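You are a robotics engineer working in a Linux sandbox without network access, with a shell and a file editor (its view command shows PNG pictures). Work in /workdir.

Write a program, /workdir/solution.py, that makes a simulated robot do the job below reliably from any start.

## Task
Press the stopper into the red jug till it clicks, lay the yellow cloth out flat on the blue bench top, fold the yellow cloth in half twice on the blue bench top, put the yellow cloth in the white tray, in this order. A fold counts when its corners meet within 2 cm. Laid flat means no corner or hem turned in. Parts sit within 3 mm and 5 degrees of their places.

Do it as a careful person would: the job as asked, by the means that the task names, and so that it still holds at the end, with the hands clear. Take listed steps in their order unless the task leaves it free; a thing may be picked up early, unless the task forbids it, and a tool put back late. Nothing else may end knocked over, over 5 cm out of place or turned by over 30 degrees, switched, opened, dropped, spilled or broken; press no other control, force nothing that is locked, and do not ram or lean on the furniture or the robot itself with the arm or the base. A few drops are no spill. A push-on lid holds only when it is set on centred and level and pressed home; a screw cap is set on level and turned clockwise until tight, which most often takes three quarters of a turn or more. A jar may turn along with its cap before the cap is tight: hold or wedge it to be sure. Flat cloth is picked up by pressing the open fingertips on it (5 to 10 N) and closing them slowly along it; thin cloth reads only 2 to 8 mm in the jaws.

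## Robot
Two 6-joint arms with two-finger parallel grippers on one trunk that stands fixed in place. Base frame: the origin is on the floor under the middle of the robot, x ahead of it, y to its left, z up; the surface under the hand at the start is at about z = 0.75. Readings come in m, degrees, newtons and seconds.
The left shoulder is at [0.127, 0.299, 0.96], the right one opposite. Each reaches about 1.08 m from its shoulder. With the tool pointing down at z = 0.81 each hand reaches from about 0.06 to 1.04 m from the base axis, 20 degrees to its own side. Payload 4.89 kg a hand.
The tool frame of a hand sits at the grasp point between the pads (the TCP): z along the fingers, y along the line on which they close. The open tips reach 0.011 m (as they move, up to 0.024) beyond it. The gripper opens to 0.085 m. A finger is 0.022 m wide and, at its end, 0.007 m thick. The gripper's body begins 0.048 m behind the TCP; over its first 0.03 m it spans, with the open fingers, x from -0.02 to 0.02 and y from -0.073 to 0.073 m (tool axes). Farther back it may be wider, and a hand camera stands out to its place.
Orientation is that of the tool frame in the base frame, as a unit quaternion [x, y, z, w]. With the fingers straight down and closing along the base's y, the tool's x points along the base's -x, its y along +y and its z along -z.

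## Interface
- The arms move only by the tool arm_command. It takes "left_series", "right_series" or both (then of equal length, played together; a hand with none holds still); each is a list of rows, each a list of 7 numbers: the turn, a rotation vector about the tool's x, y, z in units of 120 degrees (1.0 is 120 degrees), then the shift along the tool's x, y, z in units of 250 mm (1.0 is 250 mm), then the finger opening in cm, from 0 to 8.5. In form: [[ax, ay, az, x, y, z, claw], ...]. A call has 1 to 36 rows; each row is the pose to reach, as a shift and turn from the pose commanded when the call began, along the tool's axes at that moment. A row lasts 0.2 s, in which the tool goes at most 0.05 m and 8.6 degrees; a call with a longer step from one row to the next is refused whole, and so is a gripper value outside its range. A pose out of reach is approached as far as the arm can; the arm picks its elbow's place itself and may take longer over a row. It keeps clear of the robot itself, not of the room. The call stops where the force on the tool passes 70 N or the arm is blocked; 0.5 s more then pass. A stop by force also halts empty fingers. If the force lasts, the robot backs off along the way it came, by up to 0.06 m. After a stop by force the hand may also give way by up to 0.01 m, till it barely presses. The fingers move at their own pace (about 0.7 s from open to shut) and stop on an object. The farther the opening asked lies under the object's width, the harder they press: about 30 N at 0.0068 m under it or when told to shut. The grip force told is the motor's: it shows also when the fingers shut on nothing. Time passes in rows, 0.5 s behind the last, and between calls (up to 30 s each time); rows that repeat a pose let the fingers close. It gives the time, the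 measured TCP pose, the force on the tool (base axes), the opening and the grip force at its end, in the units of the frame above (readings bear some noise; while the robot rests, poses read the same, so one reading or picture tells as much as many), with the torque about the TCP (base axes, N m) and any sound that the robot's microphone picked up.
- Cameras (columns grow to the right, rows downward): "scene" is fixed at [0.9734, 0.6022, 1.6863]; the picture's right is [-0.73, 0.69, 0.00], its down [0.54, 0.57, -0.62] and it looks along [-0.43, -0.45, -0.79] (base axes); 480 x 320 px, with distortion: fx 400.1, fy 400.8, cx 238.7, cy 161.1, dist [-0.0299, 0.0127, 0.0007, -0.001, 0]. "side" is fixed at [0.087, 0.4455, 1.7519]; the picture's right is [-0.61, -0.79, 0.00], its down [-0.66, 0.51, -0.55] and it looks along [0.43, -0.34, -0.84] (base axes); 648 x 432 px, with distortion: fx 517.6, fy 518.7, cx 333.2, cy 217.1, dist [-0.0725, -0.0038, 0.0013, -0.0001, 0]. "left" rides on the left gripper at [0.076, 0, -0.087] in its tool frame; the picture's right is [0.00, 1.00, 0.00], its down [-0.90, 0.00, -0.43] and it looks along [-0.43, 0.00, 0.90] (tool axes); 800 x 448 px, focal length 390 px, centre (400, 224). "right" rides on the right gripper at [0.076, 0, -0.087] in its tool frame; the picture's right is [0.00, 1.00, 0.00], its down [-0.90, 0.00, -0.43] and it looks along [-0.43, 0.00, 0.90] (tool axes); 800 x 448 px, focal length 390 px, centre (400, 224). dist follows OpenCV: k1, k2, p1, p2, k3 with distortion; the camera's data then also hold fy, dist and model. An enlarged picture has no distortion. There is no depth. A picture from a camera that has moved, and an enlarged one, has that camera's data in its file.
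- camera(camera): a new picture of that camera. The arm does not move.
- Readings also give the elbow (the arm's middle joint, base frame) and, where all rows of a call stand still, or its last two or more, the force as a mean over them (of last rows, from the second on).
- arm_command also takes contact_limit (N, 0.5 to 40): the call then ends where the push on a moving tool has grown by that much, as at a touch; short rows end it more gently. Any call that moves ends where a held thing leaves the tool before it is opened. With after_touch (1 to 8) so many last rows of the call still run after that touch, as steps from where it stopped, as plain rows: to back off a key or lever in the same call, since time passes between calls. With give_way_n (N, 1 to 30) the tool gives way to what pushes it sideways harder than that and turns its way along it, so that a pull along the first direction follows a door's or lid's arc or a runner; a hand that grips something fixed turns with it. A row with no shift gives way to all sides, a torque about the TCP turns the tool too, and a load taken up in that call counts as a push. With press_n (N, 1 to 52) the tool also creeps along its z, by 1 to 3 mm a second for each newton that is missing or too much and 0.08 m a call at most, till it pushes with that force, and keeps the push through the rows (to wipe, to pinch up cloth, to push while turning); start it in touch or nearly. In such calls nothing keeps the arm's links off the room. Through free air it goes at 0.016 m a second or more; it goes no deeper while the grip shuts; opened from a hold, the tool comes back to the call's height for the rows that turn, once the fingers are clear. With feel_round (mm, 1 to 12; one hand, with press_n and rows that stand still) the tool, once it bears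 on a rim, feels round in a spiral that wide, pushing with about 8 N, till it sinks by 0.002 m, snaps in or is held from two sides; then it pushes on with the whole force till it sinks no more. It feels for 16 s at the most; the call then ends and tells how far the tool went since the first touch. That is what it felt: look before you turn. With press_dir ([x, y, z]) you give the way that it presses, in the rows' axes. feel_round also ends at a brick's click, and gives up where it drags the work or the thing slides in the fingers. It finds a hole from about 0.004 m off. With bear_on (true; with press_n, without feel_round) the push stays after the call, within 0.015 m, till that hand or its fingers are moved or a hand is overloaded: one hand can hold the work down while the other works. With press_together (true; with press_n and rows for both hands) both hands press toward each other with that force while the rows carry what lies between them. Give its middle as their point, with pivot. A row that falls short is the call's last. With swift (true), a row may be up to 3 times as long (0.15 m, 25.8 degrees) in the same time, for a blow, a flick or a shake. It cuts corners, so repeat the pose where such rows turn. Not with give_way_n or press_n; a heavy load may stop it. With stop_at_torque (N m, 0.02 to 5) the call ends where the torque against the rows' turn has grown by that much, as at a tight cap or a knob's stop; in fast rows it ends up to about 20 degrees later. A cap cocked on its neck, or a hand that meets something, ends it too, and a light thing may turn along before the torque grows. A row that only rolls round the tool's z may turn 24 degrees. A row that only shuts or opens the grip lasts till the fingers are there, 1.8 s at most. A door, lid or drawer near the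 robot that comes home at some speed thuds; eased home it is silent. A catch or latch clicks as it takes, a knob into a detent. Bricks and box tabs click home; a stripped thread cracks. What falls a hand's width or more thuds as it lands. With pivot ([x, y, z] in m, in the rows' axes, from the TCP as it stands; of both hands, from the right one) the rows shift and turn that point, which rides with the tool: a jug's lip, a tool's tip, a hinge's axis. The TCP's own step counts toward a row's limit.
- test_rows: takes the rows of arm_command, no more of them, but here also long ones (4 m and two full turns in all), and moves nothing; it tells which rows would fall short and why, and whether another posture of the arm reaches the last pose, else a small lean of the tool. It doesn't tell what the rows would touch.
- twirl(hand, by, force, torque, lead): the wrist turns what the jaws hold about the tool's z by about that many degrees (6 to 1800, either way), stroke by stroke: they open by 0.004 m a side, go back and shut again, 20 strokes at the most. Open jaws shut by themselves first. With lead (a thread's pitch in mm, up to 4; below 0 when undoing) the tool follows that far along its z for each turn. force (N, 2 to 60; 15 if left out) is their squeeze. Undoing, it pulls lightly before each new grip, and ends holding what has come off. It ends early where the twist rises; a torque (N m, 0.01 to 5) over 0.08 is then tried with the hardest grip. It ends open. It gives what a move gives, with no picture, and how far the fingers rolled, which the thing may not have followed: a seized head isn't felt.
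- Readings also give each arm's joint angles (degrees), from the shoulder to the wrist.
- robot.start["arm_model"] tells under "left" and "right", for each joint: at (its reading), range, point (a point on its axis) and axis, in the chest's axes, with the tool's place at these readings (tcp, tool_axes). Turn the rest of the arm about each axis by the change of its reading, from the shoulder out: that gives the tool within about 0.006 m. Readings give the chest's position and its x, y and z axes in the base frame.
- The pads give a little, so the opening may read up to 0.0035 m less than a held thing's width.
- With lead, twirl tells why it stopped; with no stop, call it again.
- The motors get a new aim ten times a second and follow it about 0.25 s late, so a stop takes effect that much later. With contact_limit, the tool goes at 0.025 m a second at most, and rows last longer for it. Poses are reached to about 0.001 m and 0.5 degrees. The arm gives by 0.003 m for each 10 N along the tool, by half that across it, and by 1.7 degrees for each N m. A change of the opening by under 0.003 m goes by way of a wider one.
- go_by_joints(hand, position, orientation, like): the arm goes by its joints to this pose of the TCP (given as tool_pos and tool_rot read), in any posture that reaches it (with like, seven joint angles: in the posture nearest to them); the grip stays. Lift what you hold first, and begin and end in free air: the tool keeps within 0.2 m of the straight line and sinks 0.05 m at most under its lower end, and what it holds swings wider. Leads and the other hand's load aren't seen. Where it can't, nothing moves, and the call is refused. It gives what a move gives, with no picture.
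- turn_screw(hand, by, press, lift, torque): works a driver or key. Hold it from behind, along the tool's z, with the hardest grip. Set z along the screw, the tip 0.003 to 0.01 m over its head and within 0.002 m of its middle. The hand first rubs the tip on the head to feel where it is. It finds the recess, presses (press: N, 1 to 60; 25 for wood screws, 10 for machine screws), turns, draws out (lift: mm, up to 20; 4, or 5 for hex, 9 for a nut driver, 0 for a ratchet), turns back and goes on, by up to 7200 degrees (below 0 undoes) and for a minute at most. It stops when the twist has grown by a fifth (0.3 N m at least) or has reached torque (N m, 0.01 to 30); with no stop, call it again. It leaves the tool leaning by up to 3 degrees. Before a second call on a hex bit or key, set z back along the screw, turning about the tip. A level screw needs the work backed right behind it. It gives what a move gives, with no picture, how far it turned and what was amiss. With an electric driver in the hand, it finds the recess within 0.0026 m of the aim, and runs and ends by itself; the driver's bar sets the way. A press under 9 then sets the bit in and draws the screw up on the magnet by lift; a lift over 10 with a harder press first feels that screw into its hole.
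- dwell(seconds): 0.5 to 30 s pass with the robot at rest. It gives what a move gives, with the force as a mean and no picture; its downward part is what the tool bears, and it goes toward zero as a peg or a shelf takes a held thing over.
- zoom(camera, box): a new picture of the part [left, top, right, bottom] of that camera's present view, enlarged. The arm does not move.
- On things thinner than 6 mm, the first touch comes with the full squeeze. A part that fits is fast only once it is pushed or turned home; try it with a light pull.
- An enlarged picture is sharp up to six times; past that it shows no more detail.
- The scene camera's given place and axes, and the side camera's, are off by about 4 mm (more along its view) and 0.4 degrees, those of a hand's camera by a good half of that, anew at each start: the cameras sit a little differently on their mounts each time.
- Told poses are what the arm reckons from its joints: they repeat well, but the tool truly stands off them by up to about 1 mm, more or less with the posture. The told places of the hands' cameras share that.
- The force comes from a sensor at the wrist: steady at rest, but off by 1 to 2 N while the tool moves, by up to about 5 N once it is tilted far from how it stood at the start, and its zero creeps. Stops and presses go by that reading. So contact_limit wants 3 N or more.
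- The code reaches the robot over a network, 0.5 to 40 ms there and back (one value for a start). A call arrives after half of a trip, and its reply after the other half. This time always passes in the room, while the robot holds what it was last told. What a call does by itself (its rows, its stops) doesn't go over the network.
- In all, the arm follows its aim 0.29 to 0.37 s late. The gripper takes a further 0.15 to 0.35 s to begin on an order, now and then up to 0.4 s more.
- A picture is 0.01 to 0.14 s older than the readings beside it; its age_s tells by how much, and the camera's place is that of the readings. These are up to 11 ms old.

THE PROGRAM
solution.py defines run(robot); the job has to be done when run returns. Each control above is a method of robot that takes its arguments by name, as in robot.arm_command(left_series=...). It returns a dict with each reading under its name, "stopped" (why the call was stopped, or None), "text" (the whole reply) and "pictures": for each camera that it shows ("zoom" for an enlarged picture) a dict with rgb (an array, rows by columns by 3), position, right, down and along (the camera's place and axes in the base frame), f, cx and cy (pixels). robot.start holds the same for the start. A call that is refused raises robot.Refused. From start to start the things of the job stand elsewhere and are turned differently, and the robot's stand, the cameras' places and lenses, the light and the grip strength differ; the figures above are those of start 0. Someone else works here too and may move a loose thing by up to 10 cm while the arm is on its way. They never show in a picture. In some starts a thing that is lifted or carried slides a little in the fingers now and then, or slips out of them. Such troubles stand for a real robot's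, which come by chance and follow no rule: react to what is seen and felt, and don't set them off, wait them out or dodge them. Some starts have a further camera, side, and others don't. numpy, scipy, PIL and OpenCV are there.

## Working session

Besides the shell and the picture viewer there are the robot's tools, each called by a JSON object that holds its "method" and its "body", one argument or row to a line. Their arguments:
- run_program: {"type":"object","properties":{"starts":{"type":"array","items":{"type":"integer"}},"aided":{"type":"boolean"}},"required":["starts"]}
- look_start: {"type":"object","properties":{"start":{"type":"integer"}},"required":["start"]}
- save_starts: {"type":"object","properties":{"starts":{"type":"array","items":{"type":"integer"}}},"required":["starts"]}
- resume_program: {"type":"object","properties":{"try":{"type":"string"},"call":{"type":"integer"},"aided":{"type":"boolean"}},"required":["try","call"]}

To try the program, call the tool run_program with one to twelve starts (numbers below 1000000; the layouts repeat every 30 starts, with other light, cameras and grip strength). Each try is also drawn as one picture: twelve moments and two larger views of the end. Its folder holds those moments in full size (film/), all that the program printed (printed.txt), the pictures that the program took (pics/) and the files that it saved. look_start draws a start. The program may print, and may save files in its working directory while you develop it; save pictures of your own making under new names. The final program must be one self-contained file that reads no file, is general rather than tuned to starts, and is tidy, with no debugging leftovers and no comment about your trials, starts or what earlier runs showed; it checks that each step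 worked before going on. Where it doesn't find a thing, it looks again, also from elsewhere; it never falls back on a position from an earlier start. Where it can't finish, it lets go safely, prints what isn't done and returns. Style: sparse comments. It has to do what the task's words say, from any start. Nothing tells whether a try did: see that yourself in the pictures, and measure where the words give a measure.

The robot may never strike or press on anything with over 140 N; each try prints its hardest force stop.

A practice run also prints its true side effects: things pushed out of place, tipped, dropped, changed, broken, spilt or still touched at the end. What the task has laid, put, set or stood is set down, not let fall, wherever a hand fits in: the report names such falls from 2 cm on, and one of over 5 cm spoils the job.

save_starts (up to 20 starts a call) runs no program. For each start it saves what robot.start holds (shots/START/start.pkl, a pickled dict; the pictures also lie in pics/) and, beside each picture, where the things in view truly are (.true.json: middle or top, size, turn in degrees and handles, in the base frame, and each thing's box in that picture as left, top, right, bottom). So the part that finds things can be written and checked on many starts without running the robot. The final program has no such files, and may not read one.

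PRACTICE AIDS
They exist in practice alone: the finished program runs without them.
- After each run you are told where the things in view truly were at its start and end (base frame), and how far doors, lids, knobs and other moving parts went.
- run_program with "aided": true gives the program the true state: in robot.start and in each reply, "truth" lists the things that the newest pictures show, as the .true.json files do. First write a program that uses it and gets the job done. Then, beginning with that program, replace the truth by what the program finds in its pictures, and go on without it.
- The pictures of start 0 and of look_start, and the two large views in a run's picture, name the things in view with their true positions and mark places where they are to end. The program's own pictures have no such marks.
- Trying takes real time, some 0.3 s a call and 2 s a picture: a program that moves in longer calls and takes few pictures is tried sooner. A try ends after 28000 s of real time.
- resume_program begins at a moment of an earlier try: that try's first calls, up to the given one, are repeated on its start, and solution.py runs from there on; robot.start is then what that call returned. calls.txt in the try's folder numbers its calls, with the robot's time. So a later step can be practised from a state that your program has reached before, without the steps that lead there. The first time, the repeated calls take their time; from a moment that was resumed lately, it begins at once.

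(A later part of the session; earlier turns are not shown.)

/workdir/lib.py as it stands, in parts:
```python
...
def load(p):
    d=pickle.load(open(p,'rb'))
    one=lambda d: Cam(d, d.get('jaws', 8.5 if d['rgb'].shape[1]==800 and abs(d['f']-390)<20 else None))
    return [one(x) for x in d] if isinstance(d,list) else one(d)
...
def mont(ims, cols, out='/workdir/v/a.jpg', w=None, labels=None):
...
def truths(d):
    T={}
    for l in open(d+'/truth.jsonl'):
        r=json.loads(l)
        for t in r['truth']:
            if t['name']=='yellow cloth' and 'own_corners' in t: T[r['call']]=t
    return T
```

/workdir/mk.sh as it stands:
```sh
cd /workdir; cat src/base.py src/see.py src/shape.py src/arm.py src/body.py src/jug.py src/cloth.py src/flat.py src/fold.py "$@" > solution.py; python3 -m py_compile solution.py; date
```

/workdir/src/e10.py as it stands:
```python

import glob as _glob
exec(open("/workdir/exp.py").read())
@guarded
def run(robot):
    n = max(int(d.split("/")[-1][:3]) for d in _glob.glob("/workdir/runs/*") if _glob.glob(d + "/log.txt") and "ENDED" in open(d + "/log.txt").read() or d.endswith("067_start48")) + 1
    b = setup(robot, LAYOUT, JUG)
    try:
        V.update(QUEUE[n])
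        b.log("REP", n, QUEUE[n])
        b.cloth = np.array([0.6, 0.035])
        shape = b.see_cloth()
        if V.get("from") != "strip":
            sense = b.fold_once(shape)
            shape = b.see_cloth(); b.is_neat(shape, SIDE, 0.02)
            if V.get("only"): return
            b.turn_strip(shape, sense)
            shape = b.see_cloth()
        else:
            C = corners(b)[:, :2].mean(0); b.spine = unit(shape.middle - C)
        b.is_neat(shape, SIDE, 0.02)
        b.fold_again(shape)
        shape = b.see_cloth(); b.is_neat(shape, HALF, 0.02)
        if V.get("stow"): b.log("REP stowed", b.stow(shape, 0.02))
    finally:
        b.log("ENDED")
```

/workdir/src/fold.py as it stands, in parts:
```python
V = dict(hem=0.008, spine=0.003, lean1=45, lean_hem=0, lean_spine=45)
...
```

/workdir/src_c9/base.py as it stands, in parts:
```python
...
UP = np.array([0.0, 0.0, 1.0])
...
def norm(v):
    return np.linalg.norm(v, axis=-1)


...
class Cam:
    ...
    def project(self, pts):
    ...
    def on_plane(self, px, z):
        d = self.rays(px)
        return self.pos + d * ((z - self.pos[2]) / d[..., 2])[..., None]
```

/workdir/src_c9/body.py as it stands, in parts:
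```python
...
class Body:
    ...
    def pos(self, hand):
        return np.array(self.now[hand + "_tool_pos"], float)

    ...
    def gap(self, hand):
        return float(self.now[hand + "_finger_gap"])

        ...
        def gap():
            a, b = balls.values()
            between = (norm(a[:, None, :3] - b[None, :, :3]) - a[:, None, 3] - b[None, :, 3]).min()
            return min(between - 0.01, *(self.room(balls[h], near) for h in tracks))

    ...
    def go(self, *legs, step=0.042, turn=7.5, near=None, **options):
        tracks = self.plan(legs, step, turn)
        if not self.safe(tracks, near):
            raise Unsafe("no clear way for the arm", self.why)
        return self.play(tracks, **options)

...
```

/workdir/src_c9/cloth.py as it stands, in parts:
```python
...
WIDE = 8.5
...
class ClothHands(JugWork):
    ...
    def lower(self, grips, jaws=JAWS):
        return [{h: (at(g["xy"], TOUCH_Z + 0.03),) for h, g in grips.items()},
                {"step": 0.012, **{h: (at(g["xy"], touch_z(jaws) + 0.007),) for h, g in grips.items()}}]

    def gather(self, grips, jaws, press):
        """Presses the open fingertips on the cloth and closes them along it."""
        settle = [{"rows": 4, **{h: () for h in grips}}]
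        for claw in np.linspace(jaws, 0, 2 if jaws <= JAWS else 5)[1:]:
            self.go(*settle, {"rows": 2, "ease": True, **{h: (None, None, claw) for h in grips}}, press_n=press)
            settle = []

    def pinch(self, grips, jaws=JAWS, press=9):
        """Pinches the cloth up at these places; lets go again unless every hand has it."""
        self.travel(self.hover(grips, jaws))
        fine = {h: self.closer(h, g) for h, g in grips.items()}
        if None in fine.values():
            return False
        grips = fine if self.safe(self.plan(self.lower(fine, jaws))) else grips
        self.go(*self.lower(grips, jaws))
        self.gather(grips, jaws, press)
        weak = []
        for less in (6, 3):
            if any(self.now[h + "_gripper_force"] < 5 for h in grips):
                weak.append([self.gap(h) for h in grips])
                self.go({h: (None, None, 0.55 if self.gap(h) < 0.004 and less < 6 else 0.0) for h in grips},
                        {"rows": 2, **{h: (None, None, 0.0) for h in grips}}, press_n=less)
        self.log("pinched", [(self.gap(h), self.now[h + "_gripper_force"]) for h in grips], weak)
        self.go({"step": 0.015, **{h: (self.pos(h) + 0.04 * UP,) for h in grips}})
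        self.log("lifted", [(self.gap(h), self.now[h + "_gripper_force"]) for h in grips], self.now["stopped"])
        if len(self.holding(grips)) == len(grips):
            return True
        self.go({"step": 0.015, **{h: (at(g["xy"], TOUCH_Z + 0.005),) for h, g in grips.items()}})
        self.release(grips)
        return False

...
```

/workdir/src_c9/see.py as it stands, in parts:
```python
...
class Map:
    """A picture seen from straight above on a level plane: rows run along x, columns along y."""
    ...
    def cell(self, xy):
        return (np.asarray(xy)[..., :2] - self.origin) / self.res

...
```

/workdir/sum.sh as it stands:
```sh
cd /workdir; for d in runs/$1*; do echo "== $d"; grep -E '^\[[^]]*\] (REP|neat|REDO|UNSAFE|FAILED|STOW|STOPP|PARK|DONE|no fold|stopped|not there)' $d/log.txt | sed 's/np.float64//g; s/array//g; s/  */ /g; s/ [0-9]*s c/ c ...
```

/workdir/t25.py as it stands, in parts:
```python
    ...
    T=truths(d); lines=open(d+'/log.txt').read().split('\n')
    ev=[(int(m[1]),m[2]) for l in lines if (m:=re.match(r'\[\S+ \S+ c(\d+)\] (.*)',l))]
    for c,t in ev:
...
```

{"method": "resume_program", "body": {
  "try": "028_start9",
  "call": 145,
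  "aided": true
}}

```text
start 9: the program ran to its end; ended at 372 s after 42 calls; force stops 0; side effects: none; picture: runs/069_start9/film.png
truly, at the start (base frame, m): small red jug middle [0.456, 0.155, 0.842], turned -58.0 degrees; small black stopper middle [0.515, 0.283, 0.77], turned 6.0 degrees; yellow cloth middle [0.713, 0.253, 0.769], its own corners [[0.621, 0.269, 0.775], [0.671, 0.15, 0.77], [0.719, 0.153, 0.751], [0.721, 0.376, 0.751]], 27% lying open; blue bench top top [0.675, -0.02, 0.75], turned -90.0 degrees; tray top [0.545, -0.34, 0.754], turned -90.0 degrees; white tray middle [0.545, -0.34, 0.766], turned -90.0 degrees
truly, at the end (base frame, m): small red jug middle [0.39, 0.528, 0.842], turned -58.0 degrees; small black stopper middle [0.396, 0.518, 0.931], turned 4.0 degrees; yellow cloth middle [0.576, 0.042, 0.758], its own corners [[0.642, -0.046, 0.751], [0.627, 0.012, 0.751], [0.663, -0.005, 0.753], [0.643, -0.04, 0.751]], 27% lying open; blue bench top top [0.675, -0.02, 0.75], turned -90.0 degrees; tray top [0.545, -0.34, 0.754], turned -90.0 degrees; white tray middle [0.545, -0.34, 0.766], turned -90.0 degrees
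```

{"method": "resume_program", "body": {
  "try": "028_start9",
  "call": 145,
  "aided": true
}}

```text
start 9: the program ran to its end; ended at 372 s after 42 calls; force stops 0; side effects: none; picture: runs/070_start9/film.png
truly, at the start (base frame, m): small red jug middle [0.456, 0.155, 0.842], turned -58.0 degrees; small black stopper middle [0.515, 0.283, 0.77], turned 6.0 degrees; yellow cloth middle [0.713, 0.253, 0.769], its own corners [[0.621, 0.269, 0.775], [0.671, 0.15, 0.77], [0.719, 0.153, 0.751], [0.721, 0.376, 0.751]], 27% lying open; blue bench top top [0.675, -0.02, 0.75], turned -90.0 degrees; tray top [0.545, -0.34, 0.754], turned -90.0 degrees; white tray middle [0.545, -0.34, 0.766], turned -90.0 degrees
truly, at the end (base frame, m): small red jug middle [0.39, 0.528, 0.842], turned -58.0 degrees; small black stopper middle [0.396, 0.518, 0.931], turned 4.0 degrees; yellow cloth middle [0.566, 0.035, 0.754], its own corners [[0.636, -0.047, 0.751], [0.641, -0.037, 0.751], [0.643, -0.049, 0.751], [0.632, -0.051, 0.758]], 27% lying open; blue bench top top [0.675, -0.02, 0.75], turned -90.0 degrees; tray top [0.545, -0.34, 0.754], turned -90.0 degrees; white tray middle [0.545, -0.34, 0.766], turned -90.0 degrees
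```

```bash
cd /workdir && sh sum.sh 069; sh sum.sh 070; grep -E "stripe|pinched" runs/069*/log.txt runs/070*/log.txt | cut -c1-150
```

```text
== runs/069_start9
[287.1 c0] REP 69 {'lean1': 60, 'lean_hem': 20, 'lean_spine': 60}
[288.6 c2] REP flat [325. 328. 327. 326.] [1. 1. 5. 1.] 0.99
[306.8 c10] REP hang [0.0024, 0.0024] (+50,-167,z-151) (+50,-156,z-153) (+32,+168,z-163) (+47,+163,z-150) w295 [-0.8 -0.9 -1.5]
[311.4 c13] REP down (+167,-164,z-44) (+161,-159,z-44) (+161,+171,z-44) (+160,+168,z-41) w296 [-0.4 -0.2 -1.4]
[318.2 c17] neat? -91:172/2/3 -1:341/2/6 90:170/1/9 179:339/1/2
[318.2 c17] REP seen spread 334 (+2,+167,z1) (-4,+163,z1) (+0,-167,z1) (+1,-163,z3)
[336.3 c24] neat? -162:171/2/2 -72:340/2/5 19:170/2/8 108:337/1/0
[336.3 c24] REP seen spread 334 (+4,+167,z1) (-1,+162,z1) (-2,-167,z1) (-1,-162,z3)
[360.6 c35] REP hang [0.0036, 0.0104] (+2,-80,z-155) (-3,-38,z-175) (+16,-44,z-176) (+26,-84,z-136) w139 [-1. -0.7 -1.7]
[365.2 c38] REP down (+133,-92,z-34) (+123,-33,z-34) (+157,-53,z-33) (+134,-87,z-34) w138 [-1.3 -0.4 -1.7]
[372.4 c42] neat? -179:169/1/4 -91:190/17/1 6:172/28/35 90:174/2/4
[372.4 c42] REP seen spread 60 (-2,+26,z1) (-17,-32,z1) (+19,-15,z3) (-1,+20,z1)
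== runs/070_start9
[287.1 c0] REP 70 {'lean1': 30, 'lean_hem': 20, 'lean_spine': 20, 'spine': 0.008}
[288.6 c2] REP flat [325. 328. 327. 326.] [1. 1. 5. 1.] 0.99
[306.2 c10] REP hang [0.002, 0.0024] (+43,-167,z-166) (+39,-155,z-162) (+25,+169,z-172) (+36,+164,z-164) w296 [-0.2 -0.2 -1.4]
[311.1 c13] REP down (+163,-167,z-38) (+154,-162,z-38) (+160,+168,z-38) (+159,+165,z-34) w295 [-0.5 -0.1 -1.1]
[317.8 c17] neat? -91:168/3/0 -1:340/2/6 90:169/1/9 180:336/2/1
[317.8 c17] REP seen spread 335 (+4,+168,z1) (-5,+162,z1) (+1,-167,z1) (+1,-164,z4)
[336.0 c24] neat? -163:171/1/1 -72:339/2/5 19:170/2/8 108:335/1/1
[336.0 c24] REP seen spread 333 (+5,+167,z1) (-3,+162,z1) (-1,-166,z1) (-1,-163,z4)
[360.9 c35] REP hang [0.0032, 0.0036] (-8,-82,z-153) (-7,-68,z-153) (+5,-72,z-154) (+28,-90,z-130) w136 [-0.1 -3.3 -1.3]
[365.5 c38] REP down (+130,-84,z-38) (+135,-74,z-38) (+137,-85,z-38) (+125,-89,z-32) w136 [-0.7 -3.7 -0.9]
[372.1 c42] neat? -95:160/1/1 -4:177/2/8 88:170/1/7 179:168/2/2
[372.1 c42] REP seen spread 18 (-2,+1,z1) (+3,-9,z1) (+5,+3,z1) (-6,+5,z8)
runs/069_start9/log.txt:[292.6 14s c4] stripe left -0.0022993410028671582 0.003
runs/069_start9/log.txt:[292.6 15s c5] stripe right 0.00027518335912921543 -0.003
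runs/069_start9/log.txt:[301.9 49s c7] pinched [(0.0024, 5.3), (0.0024, 7.4)] []
runs/069_start9/log.txt:[340.6 201s c26] stripe left -0.0023924933717244436 0.0
runs/069_start9/log.txt:[340.6 202s c27] stripe right 0.00933422291409081 -0.004999999999999999
runs/069_start9/log.txt:[355.7 304s c32] pinched [(0.0036, 10.3), (0.0104, 36.4)] []
runs/070_start9/log.txt:[292.6 10s c4] stripe left -0.0022135612175315606 0.003
runs/070_start9/log.txt:[292.6 11s c5] stripe right 0.0006546703530601981 -0.003
runs/070_start9/log.txt:[301.8 45s c7] pinched [(0.002, 37.3), (0.0024, 7.2)] []
runs/070_start9/log.txt:[340.4 170s c26] stripe left -0.007455523759105015 0.005
runs/070_start9/log.txt:[340.4 171s c27] stripe right 0.008921327692643621 -0.005
runs/070_start9/log.txt:[356.6 255s c32] pinched [(0.0036, 11.1), (0.0036, 12.4)] []
```

```bash
cd /workdir && python3 - <<'E'
s=open('src/cloth.py').read()
s=s.replace('''        self.gather(grips, jaws, press)
        weak = []
''','''        self.gather(grips, jaws, press)
        for _ in range(2):
            stuck = {h: g for h, g in grips.items() if self.gap(h) > 0.007 and self.now[h + "_gripper_force"] > 20}
            if stuck and jaws == WIDE:
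                self.log("REP stuck", [self.gap(h) for h in grips])
                self.go({"rows": 4, **{h: (self.pos(h) + 0.002 * UP, None, V["again"]) for h in stuck}})
                self.go(self.lower(stuck, V["again"])[1])
                self.gather(stuck, V["again"], press)
        weak = []
''')
open('src/cloth.py','w').write(s)
E
cat > exp.py <<'E'
LAYOUT, JUG = 9, (0.396, 0.518)
QUEUE = {71: dict(lean1=60, lean_hem=20, lean_spine=60, again=5.0)}
E
sh mk.sh src/dbg.py src/e10.py
```

```text
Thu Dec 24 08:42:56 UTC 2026
```

{"method": "resume_program", "body": {
  "try": "028_start9",
  "call": 145,
  "aided": true
}}

```text
start 9: the program ran to its end; ended at 375 s after 44 calls; force stops 0; side effects: none; picture: runs/071_start9/film.png
truly, at the start (base frame, m): small red jug middle [0.456, 0.155, 0.842], turned -58.0 degrees; small black stopper middle [0.515, 0.283, 0.77], turned 6.0 degrees; yellow cloth middle [0.713, 0.253, 0.769], its own corners [[0.621, 0.269, 0.775], [0.671, 0.15, 0.77], [0.719, 0.153, 0.751], [0.721, 0.376, 0.751]], 27% lying open; blue bench top top [0.675, -0.02, 0.75], turned -90.0 degrees; tray top [0.545, -0.34, 0.754], turned -90.0 degrees; white tray middle [0.545, -0.34, 0.766], turned -90.0 degrees
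truly, at the end (base frame, m): small red jug middle [0.39, 0.528, 0.842], turned -58.0 degrees; small black stopper middle [0.396, 0.518, 0.931], turned 4.0 degrees; yellow cloth middle [0.568, 0.033, 0.754], its own corners [[0.637, -0.051, 0.751], [0.648, -0.04, 0.751], [0.65, -0.043, 0.751], [0.635, -0.049, 0.756]], 26% lying open; blue bench top top [0.675, -0.02, 0.75], turned -90.0 degrees; tray top [0.545, -0.34, 0.754], turned -90.0 degrees; white tray middle [0.545, -0.34, 0.766], turned -90.0 degrees
```

```bash
cd /workdir && sh sum.sh 071 | tail -7; grep -E "stripe|pinched" runs/071*/log.txt | cut -c1-150; ls runs/067_start46/*close* runs/067_start32/*close* runs/061*/*close* 2>/dev/null; for r in 068 069 070 071; do ls runs/$r*/view* | tail -1; done
```

```text
[318.3 c17] REP seen spread 335 (+3,+167,z1) (-3,+163,z1) (+0,-168,z1) (+0,-163,z4)
[336.5 c24] neat? -163:171/2/2 -72:339/2/5 19:169/1/8 108:335/2/1
[336.5 c24] REP seen spread 333 (+2,+166,z1) (-2,+162,z1) (+0,-167,z1) (-0,-162,z3)
[363.5 c37] REP hang [0.0024, 0.0032] (-1,-86,z-147) (+1,-72,z-149) (+20,-76,z-150) (+32,-87,z-126) w139 [-0.9 -2.4 -1.6]
[368.0 c40] REP down (+126,-96,z-34) (+138,-87,z-34) (+141,-90,z-34) (+125,-95,z-29) w138 [-0.7 -1.1 -1.9]
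[375.1 c44] neat? -92:178/2/6 -0:172/3/11 89:162/1/4 175:169/3/4
[375.1 c44] REP seen spread 17 (-6,+5,z1) (+5,-6,z1) (+7,-3,z1) (-8,+3,z6)
[292.7 12s c4] stripe left -0.0022823994730048268 0.0030000000000000005
[292.7 14s c5] stripe right 0.0006066881152887735 -0.0030000000000000005
[302.1 42s c7] pinched [(0.0024, 8.1), (0.0024, 5.4)] []
[340.9 170s c26] stripe left -0.002261774422281671 0.0
[340.9 171s c27] stripe right 0.00966001881878492 -0.004999999999999999
[358.5 265s c34] pinched [(0.0028, 36.9), (0.0032, 36.9)] [[0.0036, 0.0036], [0.0036, 0.0036]]
runs/067_start32/close324pack.pkl
runs/067_start46/close334pack.pkl
runs/067_start46/close364tray.pkl
runs/068_start9/view042.pkl
runs/069_start9/view042.pkl
runs/070_start9/view042.pkl
runs/071_start9/view044.pkl
```

```bash
cd /workdir && cat > t28.py <<'E'
from lib import *
ims=[];L=[]
for f in ['067_start32/close324pack','067_start46/close334pack','067_start46/close364tray','068_start9/view042','070_start9/view042','071_start9/view044']:
    c=load('runs/'+f+'.pkl'); c=c[0] if isinstance(c,list) else c
    T=truths('runs/'+f.split('/')[0]); n=int(''.join(ch for ch in f.split('/')[1] if ch.isdigit())); C=np.array(T[max(k for k in T if k<=n)]['own_corners'])
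    m=Map(c,C.mean(0)[:2],0.06,0.00025,0.755); im=m.rgb.astype(np.uint8).copy()
    for k,p in enumerate(C):
        q=c.on_plane(c.project(p),0.755); u=m.cell(q); cv2.circle(im,(int(u[1]),int(u[0])),3,(255,0,255),-1); cv2.putText(im,f"{k}z{(p[2]-.75)*1000:.0f}",(int(u[1])+5,int(u[0])),0,.45,(0,0,0),1)
    ims.append(im);L.append(f)
mont(ims,3,labels=L)
E
python3 t28.py
```

```text
(no output)
```

View /workdir/v/a.jpg

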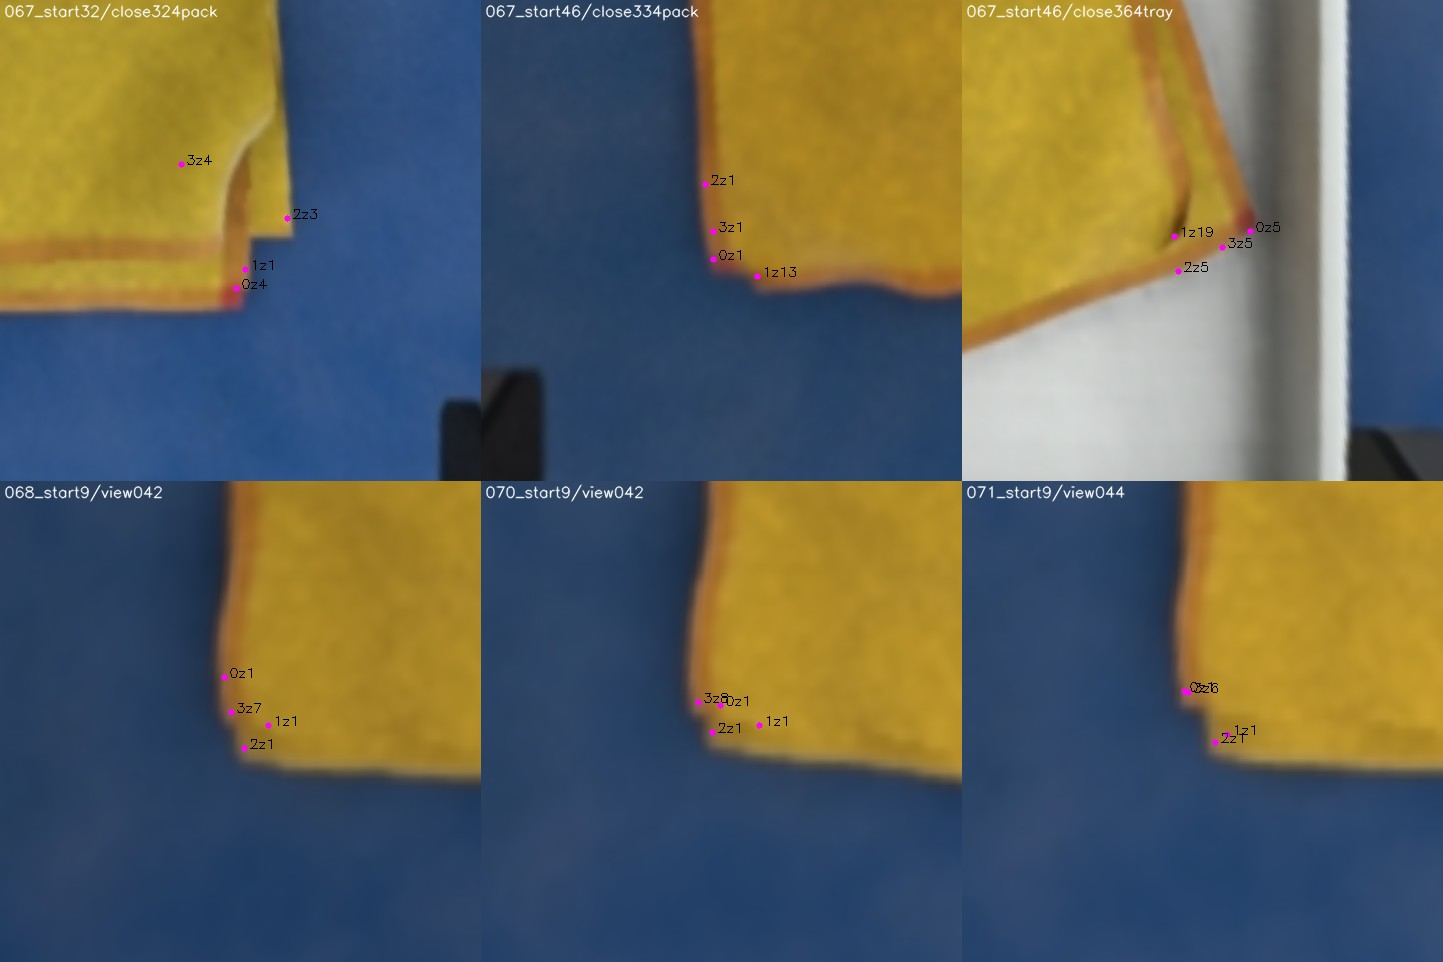

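```bash
cd /workdir && for s in 32 46 47; do echo == $s; awk '/REP pack/{f=1} f' runs/067_start$s/log.txt | grep -E "^\[" | grep -vE "view|neck|jug" | sed 's/np.float64//g; s/array//g; s/  */ /g; s/ [0-9]*s c/ c/' | cut -c1-150 | head -24; done; awk '/REP pack/{f=1} f' runs/067_start46/log.txt | grep -E "^ +c" | sed 's/  */ /g' | cut -c1-170 | sed -n 10,28p
```

```text
== 32
[718.1 c324] REP pack spread 34 (+13,+0,z4) (+10,-3,z1) (-4,-13,z3) (-18,+14,z4)
[721.8 c326] tray (([ 0.543, -0.39 ]), ([0.119, 0.119]), 0.0, np.False_) (([ 0.543, -0.389]), ([0.119, 0.12 ]), 0.0, np.True_)
[723.2 c328] tray (([ 0.543, -0.39 ]), ([0.119, 0.119]), 0.0, np.False_) (([ 0.543, -0.39 ]), ([0.119, 0.12 ]), 0.0, np.True_)
[724.6 c330] tray (([ 0.543, -0.39 ]), ([0.119, 0.119]), 0.0, np.False_) (([ 0.543, -0.39 ]), ([0.119, 0.12 ]), 0.0, np.True_)
[735.6 c334] rubbed None
[740.9 c337] neat? -91:172/4/8 -3:165/9/12 84:175/2/7 178:179/3/15
[740.9 c337] REP seen spread 35 (+13,+1,z4) (+10,-1,z1) (-3,-13,z4) (-20,+12,z4)
[744.0 c339] spine off -0.001109716505255461
[754.9 c344] pinched [(0.0017, 44.7)] []
[756.1 c345] lifted [(0.0017, 44.9)] None
[766.9 c350] neat? -178:191/4/12 -85:171/2/9 -1:164/10/13 87:178/2/7
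[766.9 c350] REP seen spread 27 (+10,+1,z7) (+10,-1,z5) (-6,-11,z6) (-15,+10,z8)
[766.9 c350] REDO
[766.9 c350] FAILED the cloth is not folded and in the tray
[783.3 c359] DONE
== 46
[713.9 c334] REP pack spread 26 (+7,+3,z1) (+4,-11,z13) (-12,+5,z1) (+0,+3,z1)
[717.5 c336] tray (([ 0.592, -0.338]), ([0.119, 0.119]), 0.0, np.False_) (([ 0.592, -0.338]), ([0.119, 0.119]), 0.0, np.False_)
[718.8 c338] tray (([ 0.592, -0.338]), ([0.119, 0.119]), 0.0, np.False_) (([ 0.592, -0.338]), ([0.119, 0.119]), 0.0, np.False_)
[720.2 c340] tray (([ 0.592, -0.338]), ([0.119, 0.119]), 0.0, np.False_) (([ 0.592, -0.338]), ([0.119, 0.119]), 0.0, np.False_)
[731.3 c344] rubbed None
[736.7 c347] neat? -177:161/4/4 -90:169/2/14 3:172/2/5 94:171/2/8
[736.7 c347] REP seen spread 25 (+8,+3,z1) (+4,-11,z13) (-12,+5,z1) (+1,+3,z1)
[739.8 c349] spine off 0.001460347037536733
[749.5 c354] pinched [(0.0016, 33.4)] []
[750.8 c355] lifted [(0.0016, 34.9)] None
[761.4 c360] neat? -168:158/8/12 -80:178/6/15 17:182/5/15 108:164/2/6
[761.4 c360] REP seen spread 28 (+12,-2,z5) (-11,-8,z19) (-6,+8,z5) (+5,+2,z5)
[765.4 c364] REP tray spread 28 (+12,-2,z5) (-11,-8,z19) (-6,+8,z5) (+5,+2,z5)
[765.4 c364] STOWED
[779.0 c373] DONE
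== 47
[1286.7 c588] REP pack spread 39 (+17,-7,z1) (-22,-11,z5) (-3,+17,z9) (+7,+0,z3)
[1290.5 c590] tray (([ 0.697, -0.391]), ([0.119, 0.118]), 0.0, np.False_) (([ 0.696, -0.389]), ([0.118, 0.12 ]), 0.0, np.False_)
[1291.9 c592] tray (([ 0.697, -0.391]), ([0.119, 0.118]), 0.0, np.False_) (([ 0.697, -0.391]), ([0.118, 0.12 ]), 0.0, np.False_)
[1293.4 c594] tray (([ 0.697, -0.391]), ([0.119, 0.118]), 0.0, np.False_) (([ 0.697, -0.391]), ([0.118, 0.12 ]), 0.0, np.False_)
[1304.5 c598] rubbed None
[1309.9 c601] neat? -91:172/3/9 -3:180/4/2 93:168/9/21 175:169/3/1
[1309.9 c601] REP seen spread 40 (+18,-6,z1) (-21,-11,z5) (-4,+16,z9) (+7,+0,z2)
[1313.0 c603] spine off -0.0019803012174265896
[1329.1 c608] pinched [(0.0, 35.3)] []
[1330.4 c609] lifted [(0.0, 34.9)] None
[1337.6 c614] neat? -90:170/2/8 -2:180/4/2 94:169/11/21 177:168/3/2
[1337.6 c614] REP seen spread 41 (+18,-6,z1) (-23,-11,z5) (-3,+17,z9) (+8,-0,z2)
[1345.8 c618] rubbed None
[1351.0 c621] neat? -90:168/2/8 -3:182/5/1 94:170/11/21 177:169/3/2
[1351.0 c621] REP seen spread 41 (+18,-7,z1) (-23,-11,z5) (-3,+17,z9) (+8,+0,z2)
[1354.1 c623] spine off -0.0016716385615636051
[1362.8 c628] pinched [(0.0, 35.9)] []
[1364.1 c629] lifted [(0.0, 36.7)] None
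[1371.5 c634] neat? 178:168/3/2 -90:168/1/7 -2:181/5/1 95:170/11/21
[1371.5 c634] REP seen spread 40 (+18,-7,z1) (-22,-11,z5) (-2,+17,z9) (+8,+0,z2)
[1379.9 c638] rubbed None
[1385.4 c641] neat? -89:168/1/7 -2:182/5/1 95:171/12/21 178:168/3/2
[1385.4 c641] REP seen spread 41 (+18,-6,z1) (-23,-10,z5) (-2,+18,z9) (+8,-0,z2)
[1388.4 c643] spine off -0.0017282413810214348
 c344 t731.3 {'press_n': 4} r:20 p[ 0.592 -0.0574 0.7635] a[90. 0. 0.] f[-0.2 0.8 3. ] g0.0851 0.1 
 c345 t732.6 {} r:3 p[ 0.592 -0.0573 0.8117] a[90. 0. -0.] f[-0.5 -0.6 0.1] g0.0851 0.1 
 c346 t736.7 {} l:17 p[0.4604 0.5004 1.06 ] a[-0. -0. 0.] f[-0.1 0.5 -0.3] g0.0851 0.0 r:17 p[ 0.4613 -0.0778 1.1999] a[0. 0. 0.] f[-0.5 -0.3 0.2] g0.0851 0.1 
 c347 camera {'camera': 'right'}
 c348 t739.8 {} r:11 p[ 0.5926 -0.1487 0.8443] a[-0. -0. 0.] f[-0.4 -0.5 0.5] g0.0451 0.1 
 c349 camera {'camera': 'right'}
 c350 t741.3 {} r:4 p[ 0.5937 -0.15 0.7788] a[-0. -0. 0.] f[-0.8 -0.5 0.7] g0.0451 0.1 
 c351 t744.2 {'press_n': 7} r:6 p[ 0.5936 -0.1495 0.7749] a[-0. 0. 1.] f[-0.9 -0.7 8.4] g0.0339 0.2 
 c352 t745.4 {'press_n': 7} r:2 p[ 0.5941 -0.1489 0.7758] a[-1. -0. 0.] f[-0.9 0.9 8.1] g0.023 0.9 
 c353 t747.9 {'press_n': 7} r:2 p[ 0.5944 -0.1489 0.7762] a[-0. -0. 0.] f[-0.6 1.4 7.2] g0.0115 1.4 
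 c354 t749.5 {'press_n': 7} r:2 p[ 0.5938 -0.1498 0.7761] a[-0. -0. 0.] f[-0.3 -0.3 6.8] g0.0016 33.4 
 c355 t750.8 {} r:3 p[ 0.5931 -0.1496 0.8132] a[-0. -0. 0.] f[ 0.3 -0.2 -0.1] g0.0016 34.9 
 c356 t755.6 {} r:21 p[ 0.5907 -0.4144 0.7891] a[-0. 0. -0.] f[-0.3 -0.2 0.6] g0.0016 35.1 
 c357 t756.9 {} r:1 p[ 0.5907 -0.4144 0.7891] a[-0. 0. -0.] f[-0.1 -0.6 0.5] g0.0243 0.2 
 c358 t758.3 {} r:4 p[ 0.5908 -0.4144 0.85 ] a[-0. 0. -0.] f[-0.5 -0.4 0. ] g0.0243 0.0 
 c359 t761.4 {} l:12 p[0.4598 0.4992 1.0599] a[ 0. -0. 0.] f[ 0.9 0.7 -0.1] g0.0851 0.0 r:12 p[ 0.4622 -0.3586 1.2005] a[-0. 0. 0.] f[-0.4 -0.2 0. ] g0.0851 0.0 
 c360 camera {'camera': 'right'}
 c361 t762.8 {} l:3 p[0.4593 0.5009 1.06 ] a[-0. 0. -0.] f[ 1.1 0.3 -0.1] g0.0851 0.0 r:3 p[ 0.4464 -0.3555 1.2003] a[ 0. -0. -0.] f[-0.1 -0.3 0.2] g0.0851 0.1 
 c362 camera {'camera': 'right'}
```

```bash
cd /workdir && cat > t29.py <<'E'
import re,glob,sys
from lib import *
rows=[]
for d in sorted(sum((glob.glob('runs/'+p+'*') for p in sys.argv[1:]),[])):
    T=truths(d)
    for l in open(d+'/log.txt'):
        m=re.match(r'\[\S+ \S+ c(\d+)\] neat\? (.*)',l)
        if not m: continue
        c=int(m[1]); S=[tuple(map(int,re.split('[:/]',x))) for x in m[2].split()]
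        C=np.array(T[max(k for k in T if k<=c)]['own_corners'])*1000; D=norm(C[:,None]-C[None])
        L=sorted(s[1] for s in S)
        if L[3]>260: e=min(max(D[0,1],D[2,3]),max(D[0,3],D[1,2])); kind='strip'
        else: e=D.max(); kind='pack'
        rows.append((kind,round(e),d[5:],c,L,max(s[2] for s in S),sorted(s[3] for s in S)[2:],round(max(D[0,1],D[2,3],D[0,3],D[1,2])) if kind=='pack' else ''))
seen=set()
for r in sorted(rows): print(*r)
E
python3 t29.py 061 067 068 069 070 071 | awk '{k=$1" "$3" "int($4/25); if(!(k in s)){s[k]=1; print}}'
```

```text
pack 14 061_start42 201 [162, 163, 164, 172] 3 [7, 10] 13
pack 17 071_start9 44 [162, 169, 172, 178] 3 [6, 11] 17
pack 18 070_start9 42 [160, 168, 170, 177] 2 [7, 8] 13
pack 19 068_start9 42 [167, 169, 171, 171] 1 [3, 8] 16
pack 21 061_start39 257 [165, 166, 172, 177] 5 [8, 11] 20
pack 23 061_start41 149 [167, 170, 170, 179] 4 [11, 14] 21
pack 23 061_start41 162 [170, 171, 173, 180] 5 [12, 15] 20
pack 25 067_start46 347 [161, 169, 171, 172] 4 [8, 14] 25
pack 27 061_start43 127 [166, 168, 172, 186] 3 [7, 13] 19
pack 27 067_start32 350 [164, 171, 178, 191] 10 [12, 13] 27
pack 28 067_start46 360 [158, 164, 178, 182] 8 [15, 15] 28
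pack 34 061_start43 314 [160, 160, 173, 192] 9 [13, 23] 22
pack 34 067_start32 322 [163, 168, 170, 177] 5 [7, 14] 34
pack 35 067_start32 337 [165, 172, 175, 179] 9 [12, 15] 35
pack 39 067_start47 586 [169, 172, 173, 177] 9 [9, 19] 39
pack 40 067_start47 601 [168, 169, 172, 180] 9 [9, 21] 40
pack 40 067_start47 634 [168, 168, 170, 181] 11 [7, 21] 40
pack 40 067_start47 654 [168, 168, 171, 179] 9 [7, 20] 40
pack 42 061_start39 498 [163, 165, 174, 183] 5 [11, 13] 42
pack 43 061_start39 511 [167, 169, 176, 181] 4 [6, 11] 41
pack 60 069_start9 42 [169, 172, 174, 190] 28 [4, 35] 60
pack 66 067_start48 253 [141, 167, 177, 190] 27 [12, 30] 66
pack 114 067_start47 219 [159, 171, 173, 186] 18 [17, 30] 114
strip 7 061_start41 124 [167, 168, 332, 340] 5 [4, 9] 
strip 7 068_start9 24 [170, 170, 335, 340] 2 [6, 8] 
strip 7 069_start9 17 [170, 172, 339, 341] 2 [6, 9] 
strip 7 071_start9 17 [169, 173, 339, 342] 3 [7, 7] 
strip 8 061_start39 232 [164, 166, 331, 338] 5 [6, 9] 
strip 8 061_start41 131 [169, 170, 336, 340] 3 [4, 8] 
strip 9 070_start9 24 [170, 171, 335, 339] 2 [5, 8] 
strip 12 061_start43 102 [164, 170, 333, 341] 6 [7, 10] 
strip 18 067_start46 314 [167, 168, 334, 336] 5 [5, 8] 
strip 20 061_start43 289 [166, 167, 333, 340] 5 [7, 9] 
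strip 24 061_start42 183 [166, 169, 327, 345] 6 [12, 13] 
strip 24 067_start45 315 [167, 170, 336, 345] 3 [4, 15] 
strip 30 067_start48 228 [152, 152, 335, 344] 13 [10, 18] 
strip 31 061_start39 480 [163, 167, 332, 333] 9 [10, 10] 
strip 32 067_start48 131 [147, 153, 329, 335] 4 [3, 4] 
strip 33 061_start39 473 [163, 163, 333, 333] 7 [9, 9] 
strip 34 067_start32 190 [143, 169, 337, 341] 5 [5, 14] 
strip 34 067_start47 561 [164, 167, 333, 350] 8 [11, 22] 
strip 37 067_start32 297 [168, 168, 337, 346] 3 [7, 8] 
strip 38 067_start32 304 [164, 169, 337, 349] 2 [6, 9] 
strip 48 067_start45 340 [136, 157, 271, 284] 104 [3, 131] 
strip 52 067_start36 168 [139, 159, 348, 359] 19 [20, 25] 
strip 55 067_start45 152 [133, 167, 324, 337] 10 [12, 12] 
strip 70 067_start47 194 [154, 158, 330, 340] 8 [13, 19] 
strip 70 067_start47 201 [154, 163, 334, 337] 10 [14, 20] 
```

```bash
cd /workdir && cat > t30.py <<'E'
import re,glob,sys
from lib import *
for d in sorted(sum((glob.glob('runs/'+p+'*') for p in sys.argv[1:]),[])):
    T=truths(d); ev=[(int(m[1]),m[2]) for l in open(d+'/log.txt') if (m:=re.match(r'\[\S+ \S+ c(\d+)\] (.*)',l))]
    at_=lambda c: np.array(T[max(k for k in T if k<=c)]['own_corners'])*1000
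    out=[]
    for c,t in ev:
        w=t.split()[0]
        if w=='view' and float(t.split()[1])>0.62:
            C=at_(c); out.append('['+' '.join('%d'%(z-750) for z in C[:,2])+'|%d]'%norm(C-np.roll(C,1,0)).min())
        elif w=='view': out.append('.')
        elif w in('spread','trail','smooth','comb','iron','widen','swivel'): out.append(w[:2].upper())
        elif w=='fold': out.append('FOLD')
        elif w=='neat?':
            C=at_(c); D=norm(C[:,None]-C[None]); out.append('e%d'%(min(max(D[0,1],D[2,3]),max(D[0,3],D[1,2])) if D.max()>200 else D.max()))
        elif w=='REDO': out.append('REDO\n     ')
    print(d[5:],' '.join(out).replace('. ',''))
E
python3 t30.py 061 067
```

```text
061_start32 
061_start36 
061_start39 TR SP SP SP SP TR SP [1 1 1 1|149] [1 1 1 1|149] SM [1 2 1 1|178] CO [1 1 1 1|247] [-24 1 1 1|242] SW [1 1 1 1|252] CO [1 1 1 1|256] CO [1 1 1 1|258] SW [1 1 1 1|260] CO [1 1 1 1|298] SW [1 1 1 1|293] SW [1 1 1 1|319] FOLD e7 e7 FOLD e21 e20 REDO
      TR SP SP SP [1 1 1 27|213] SM [1 1 1 1|307] SW [1 1 1 1|301] SW [1 1 1 1|304] SW [1 1 1 1|307] SW [1 1 1 1|305] SW [1 1 1 1|310] CO [1 1 1 1|249] [1 1 1 1|300] SW [1 1 1 1|304] CO [1 1 1 1|313] SW [1 1 1 1|308] SW [1 1 1 1|311] SW [1 1 1 1|308] [1 1 1 1|308] SP [1 0 1 1|298] SM [1 1 7 1|308] CO [1 1 5 1|322] FOLD e32 e30 FOLD e42 e43 REDO
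     
061_start41 TR SP [1 1 13 8|221] SM [1 1 10 8|223] CO [1 1 11 8|222] SW [1 1 10 5|219] SW [1 1 10 6|222] CO [1 1 6 1|326] FOLD e6 e7 FOLD e23 e22 REDO
      TR SP SP TR SP [2 1 1 18|221] SM [5 1 1 17|223] SW [5 1 1 16|218] CO [6 1 2 17|215] [5 1 2 17|215] CO [5 1 2 17|215] SW [5 1 2 17|212] CO [5 1 1 17|215] [5 1 1 16|216] SW [5 1 2 15|208] CO [5 1 7 15|320] FOLD REDO
     
061_start42 TR SP SP [23 1 1 1|199] SM [2 1 1 1|252] CO [1 1 1 1|265] [1 1 1 1|265] SW [1 1 1 1|264] CO [1 1 1 1|303] SW [1 1 1 1|311] [1 1 1 1|312] SW [1 1 1 1|306] CO [1 1 1 1|306] SW [1 1 1 1|299] SW [1 1 1 1|305] SW [1 1 1 1|319] FOLD e24 e24 FOLD e14 e14 REDO
      TR SP SP SP [1 10 1 1|261] SM [1 9 1 1|271] SW [1 9 1 1|258] CO [1 1 1 1|304] SW [1 1 1 1|295] CO [1 1 1 1|313] FOLD REDO
     
061_start43 TR SP [2 1 1 12|156] SM [3 1 1 10|158] SW [2 1 1 6|159] CO [-5 1 1 1|313] FOLD e12 e11 FOLD e27 e27 REDO
      TR SP SP SP SP SP SP [23 1 4 1|304] SM [25 1 4 2|308] CO [21 1 2 1|307] SW [22 1 3 1|310] [22 1 3 1|310] FOLD e20 e20 FOLD e34 REDO
     
067_start32 TR SP SP SP SP [3 1 5 1|74] SM [1 1 6 1|76] CO [2 1 5 19|172] SW [3 1 5 32|154] SW [2 1 6 32|154] CO [1 1 8 32|305] IR [1 1 6 32|309] IR [1 1 7 32|312] IR [1 1 6 28|322] IR [1 1 6 28|321] FOLD e33 REDO
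      SP SP [1 1 1 1|237] SM [1 1 1 1|266] CO [8 1 1 1|254] SW [6 1 1 1|249] SW [1 1 1 1|267] CO [1 1 1 1|326] IR [1 1 1 1|331] IR [1 1 1 1|332] IR [1 1 1 1|332] IR [1 1 1 1|331] FOLD e36 e37 FOLD e34 e34 e27 REDO
     
067_start36 TR SP SP SP TR SP SP [1 1 7 4|307] SM [9 2 6 3|328] FOLD e51 REDO
      SP [10 1 5 1|116] SM [11 1 5 1|118] SW [10 1 3 1|123] SW [9 1 4 1|123] CO [10 1 4 1|122] SW [10 1 4 1|120] CO [8 1 4 1|124] SW [9 1 4 1|127] CO
067_start45 TR SP SP SP [13 5 1 11|220] SM [11 5 1 12|220] CO [1 4 1 1|261] SW [1 1 1 1|266] CO [13 1 1 1|322] IR [13 1 1 1|323] FOLD e54 REDO
      SP SP SP [1 24 1 3|101] SP [1 1 6 24|281] SM [1 6 5 15|312] SW [1 5 5 15|311] CO [1 6 4 16|316] IR [1 6 4 15|320] IR [1 1 4 15|320] SW [1 1 4 16|317] CO [1 1 4 15|320] IR [1 1 4 13|322] IR [1 1 5 13|321] CO [1 1 6 14|291] IR [1 1 6 13|304] IR [1 1 6 13|322] FOLD e24 e23 FOLD e129 REDO
     
067_start46 TR SP SP SP SP SP SP SP SP TR SP SP SP [1 1 1 23|213] SM [1 16 1 24|211] CO [14 9 1 24|300] SW [15 9 1 24|301] CO [11 9 1 20|310] IR [8 9 1 20|316] IR [8 9 1 5|318] IR [10 9 1 5|323] IR [11 9 1 5|323] FOLD e18 e17 FOLD e25 e25 e27 .
067_start47 TR SP SP [1 1 1 1|234] SM [1 1 1 3|248] SW [1 1 1 2|252] CO [1 1 1 2|260] SW [1 1 1 2|253] CO [1 1 1 2|264] CO [1 1 1 2|274] SW [1 1 1 2|279] CO [1 16 1 2|304] IR [1 16 1 3|315] IR [1 15 1 3|319] IR [1 15 1 3|321] IR [1 15 1 3|321] FOLD e69 e70 FOLD e113 REDO
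      TR SP SP SP SP SP SP TR SP TR SP TR SP TR SP TR SP TR SP SP SP [3 1 1 1|290] SM [4 1 1 1|302] IR [4 1 1 1|302] IR [3 1 1 1|297] IR [3 1 1 1|297] IR [4 1 1 1|306] IR [4 1 1 1|308] FOLD e34 e35 FOLD e39 e39 e41 e41 e40 e41 e40 REDO
     
067_start48 TR SP [1 1 1 1|320] SM [1 1 1 1|322] IR [1 1 1 1|323] IR [1 1 1 1|326] SW [1 1 1 1|324] IR [1 1 1 1|327] IR [1 1 1 1|329] FOLD e32 REDO
      SP SP SP SP [1 1 1 1|297] SM [1 1 4 1|320] FOLD e29 e33 FOLD e66 REDO
     
```

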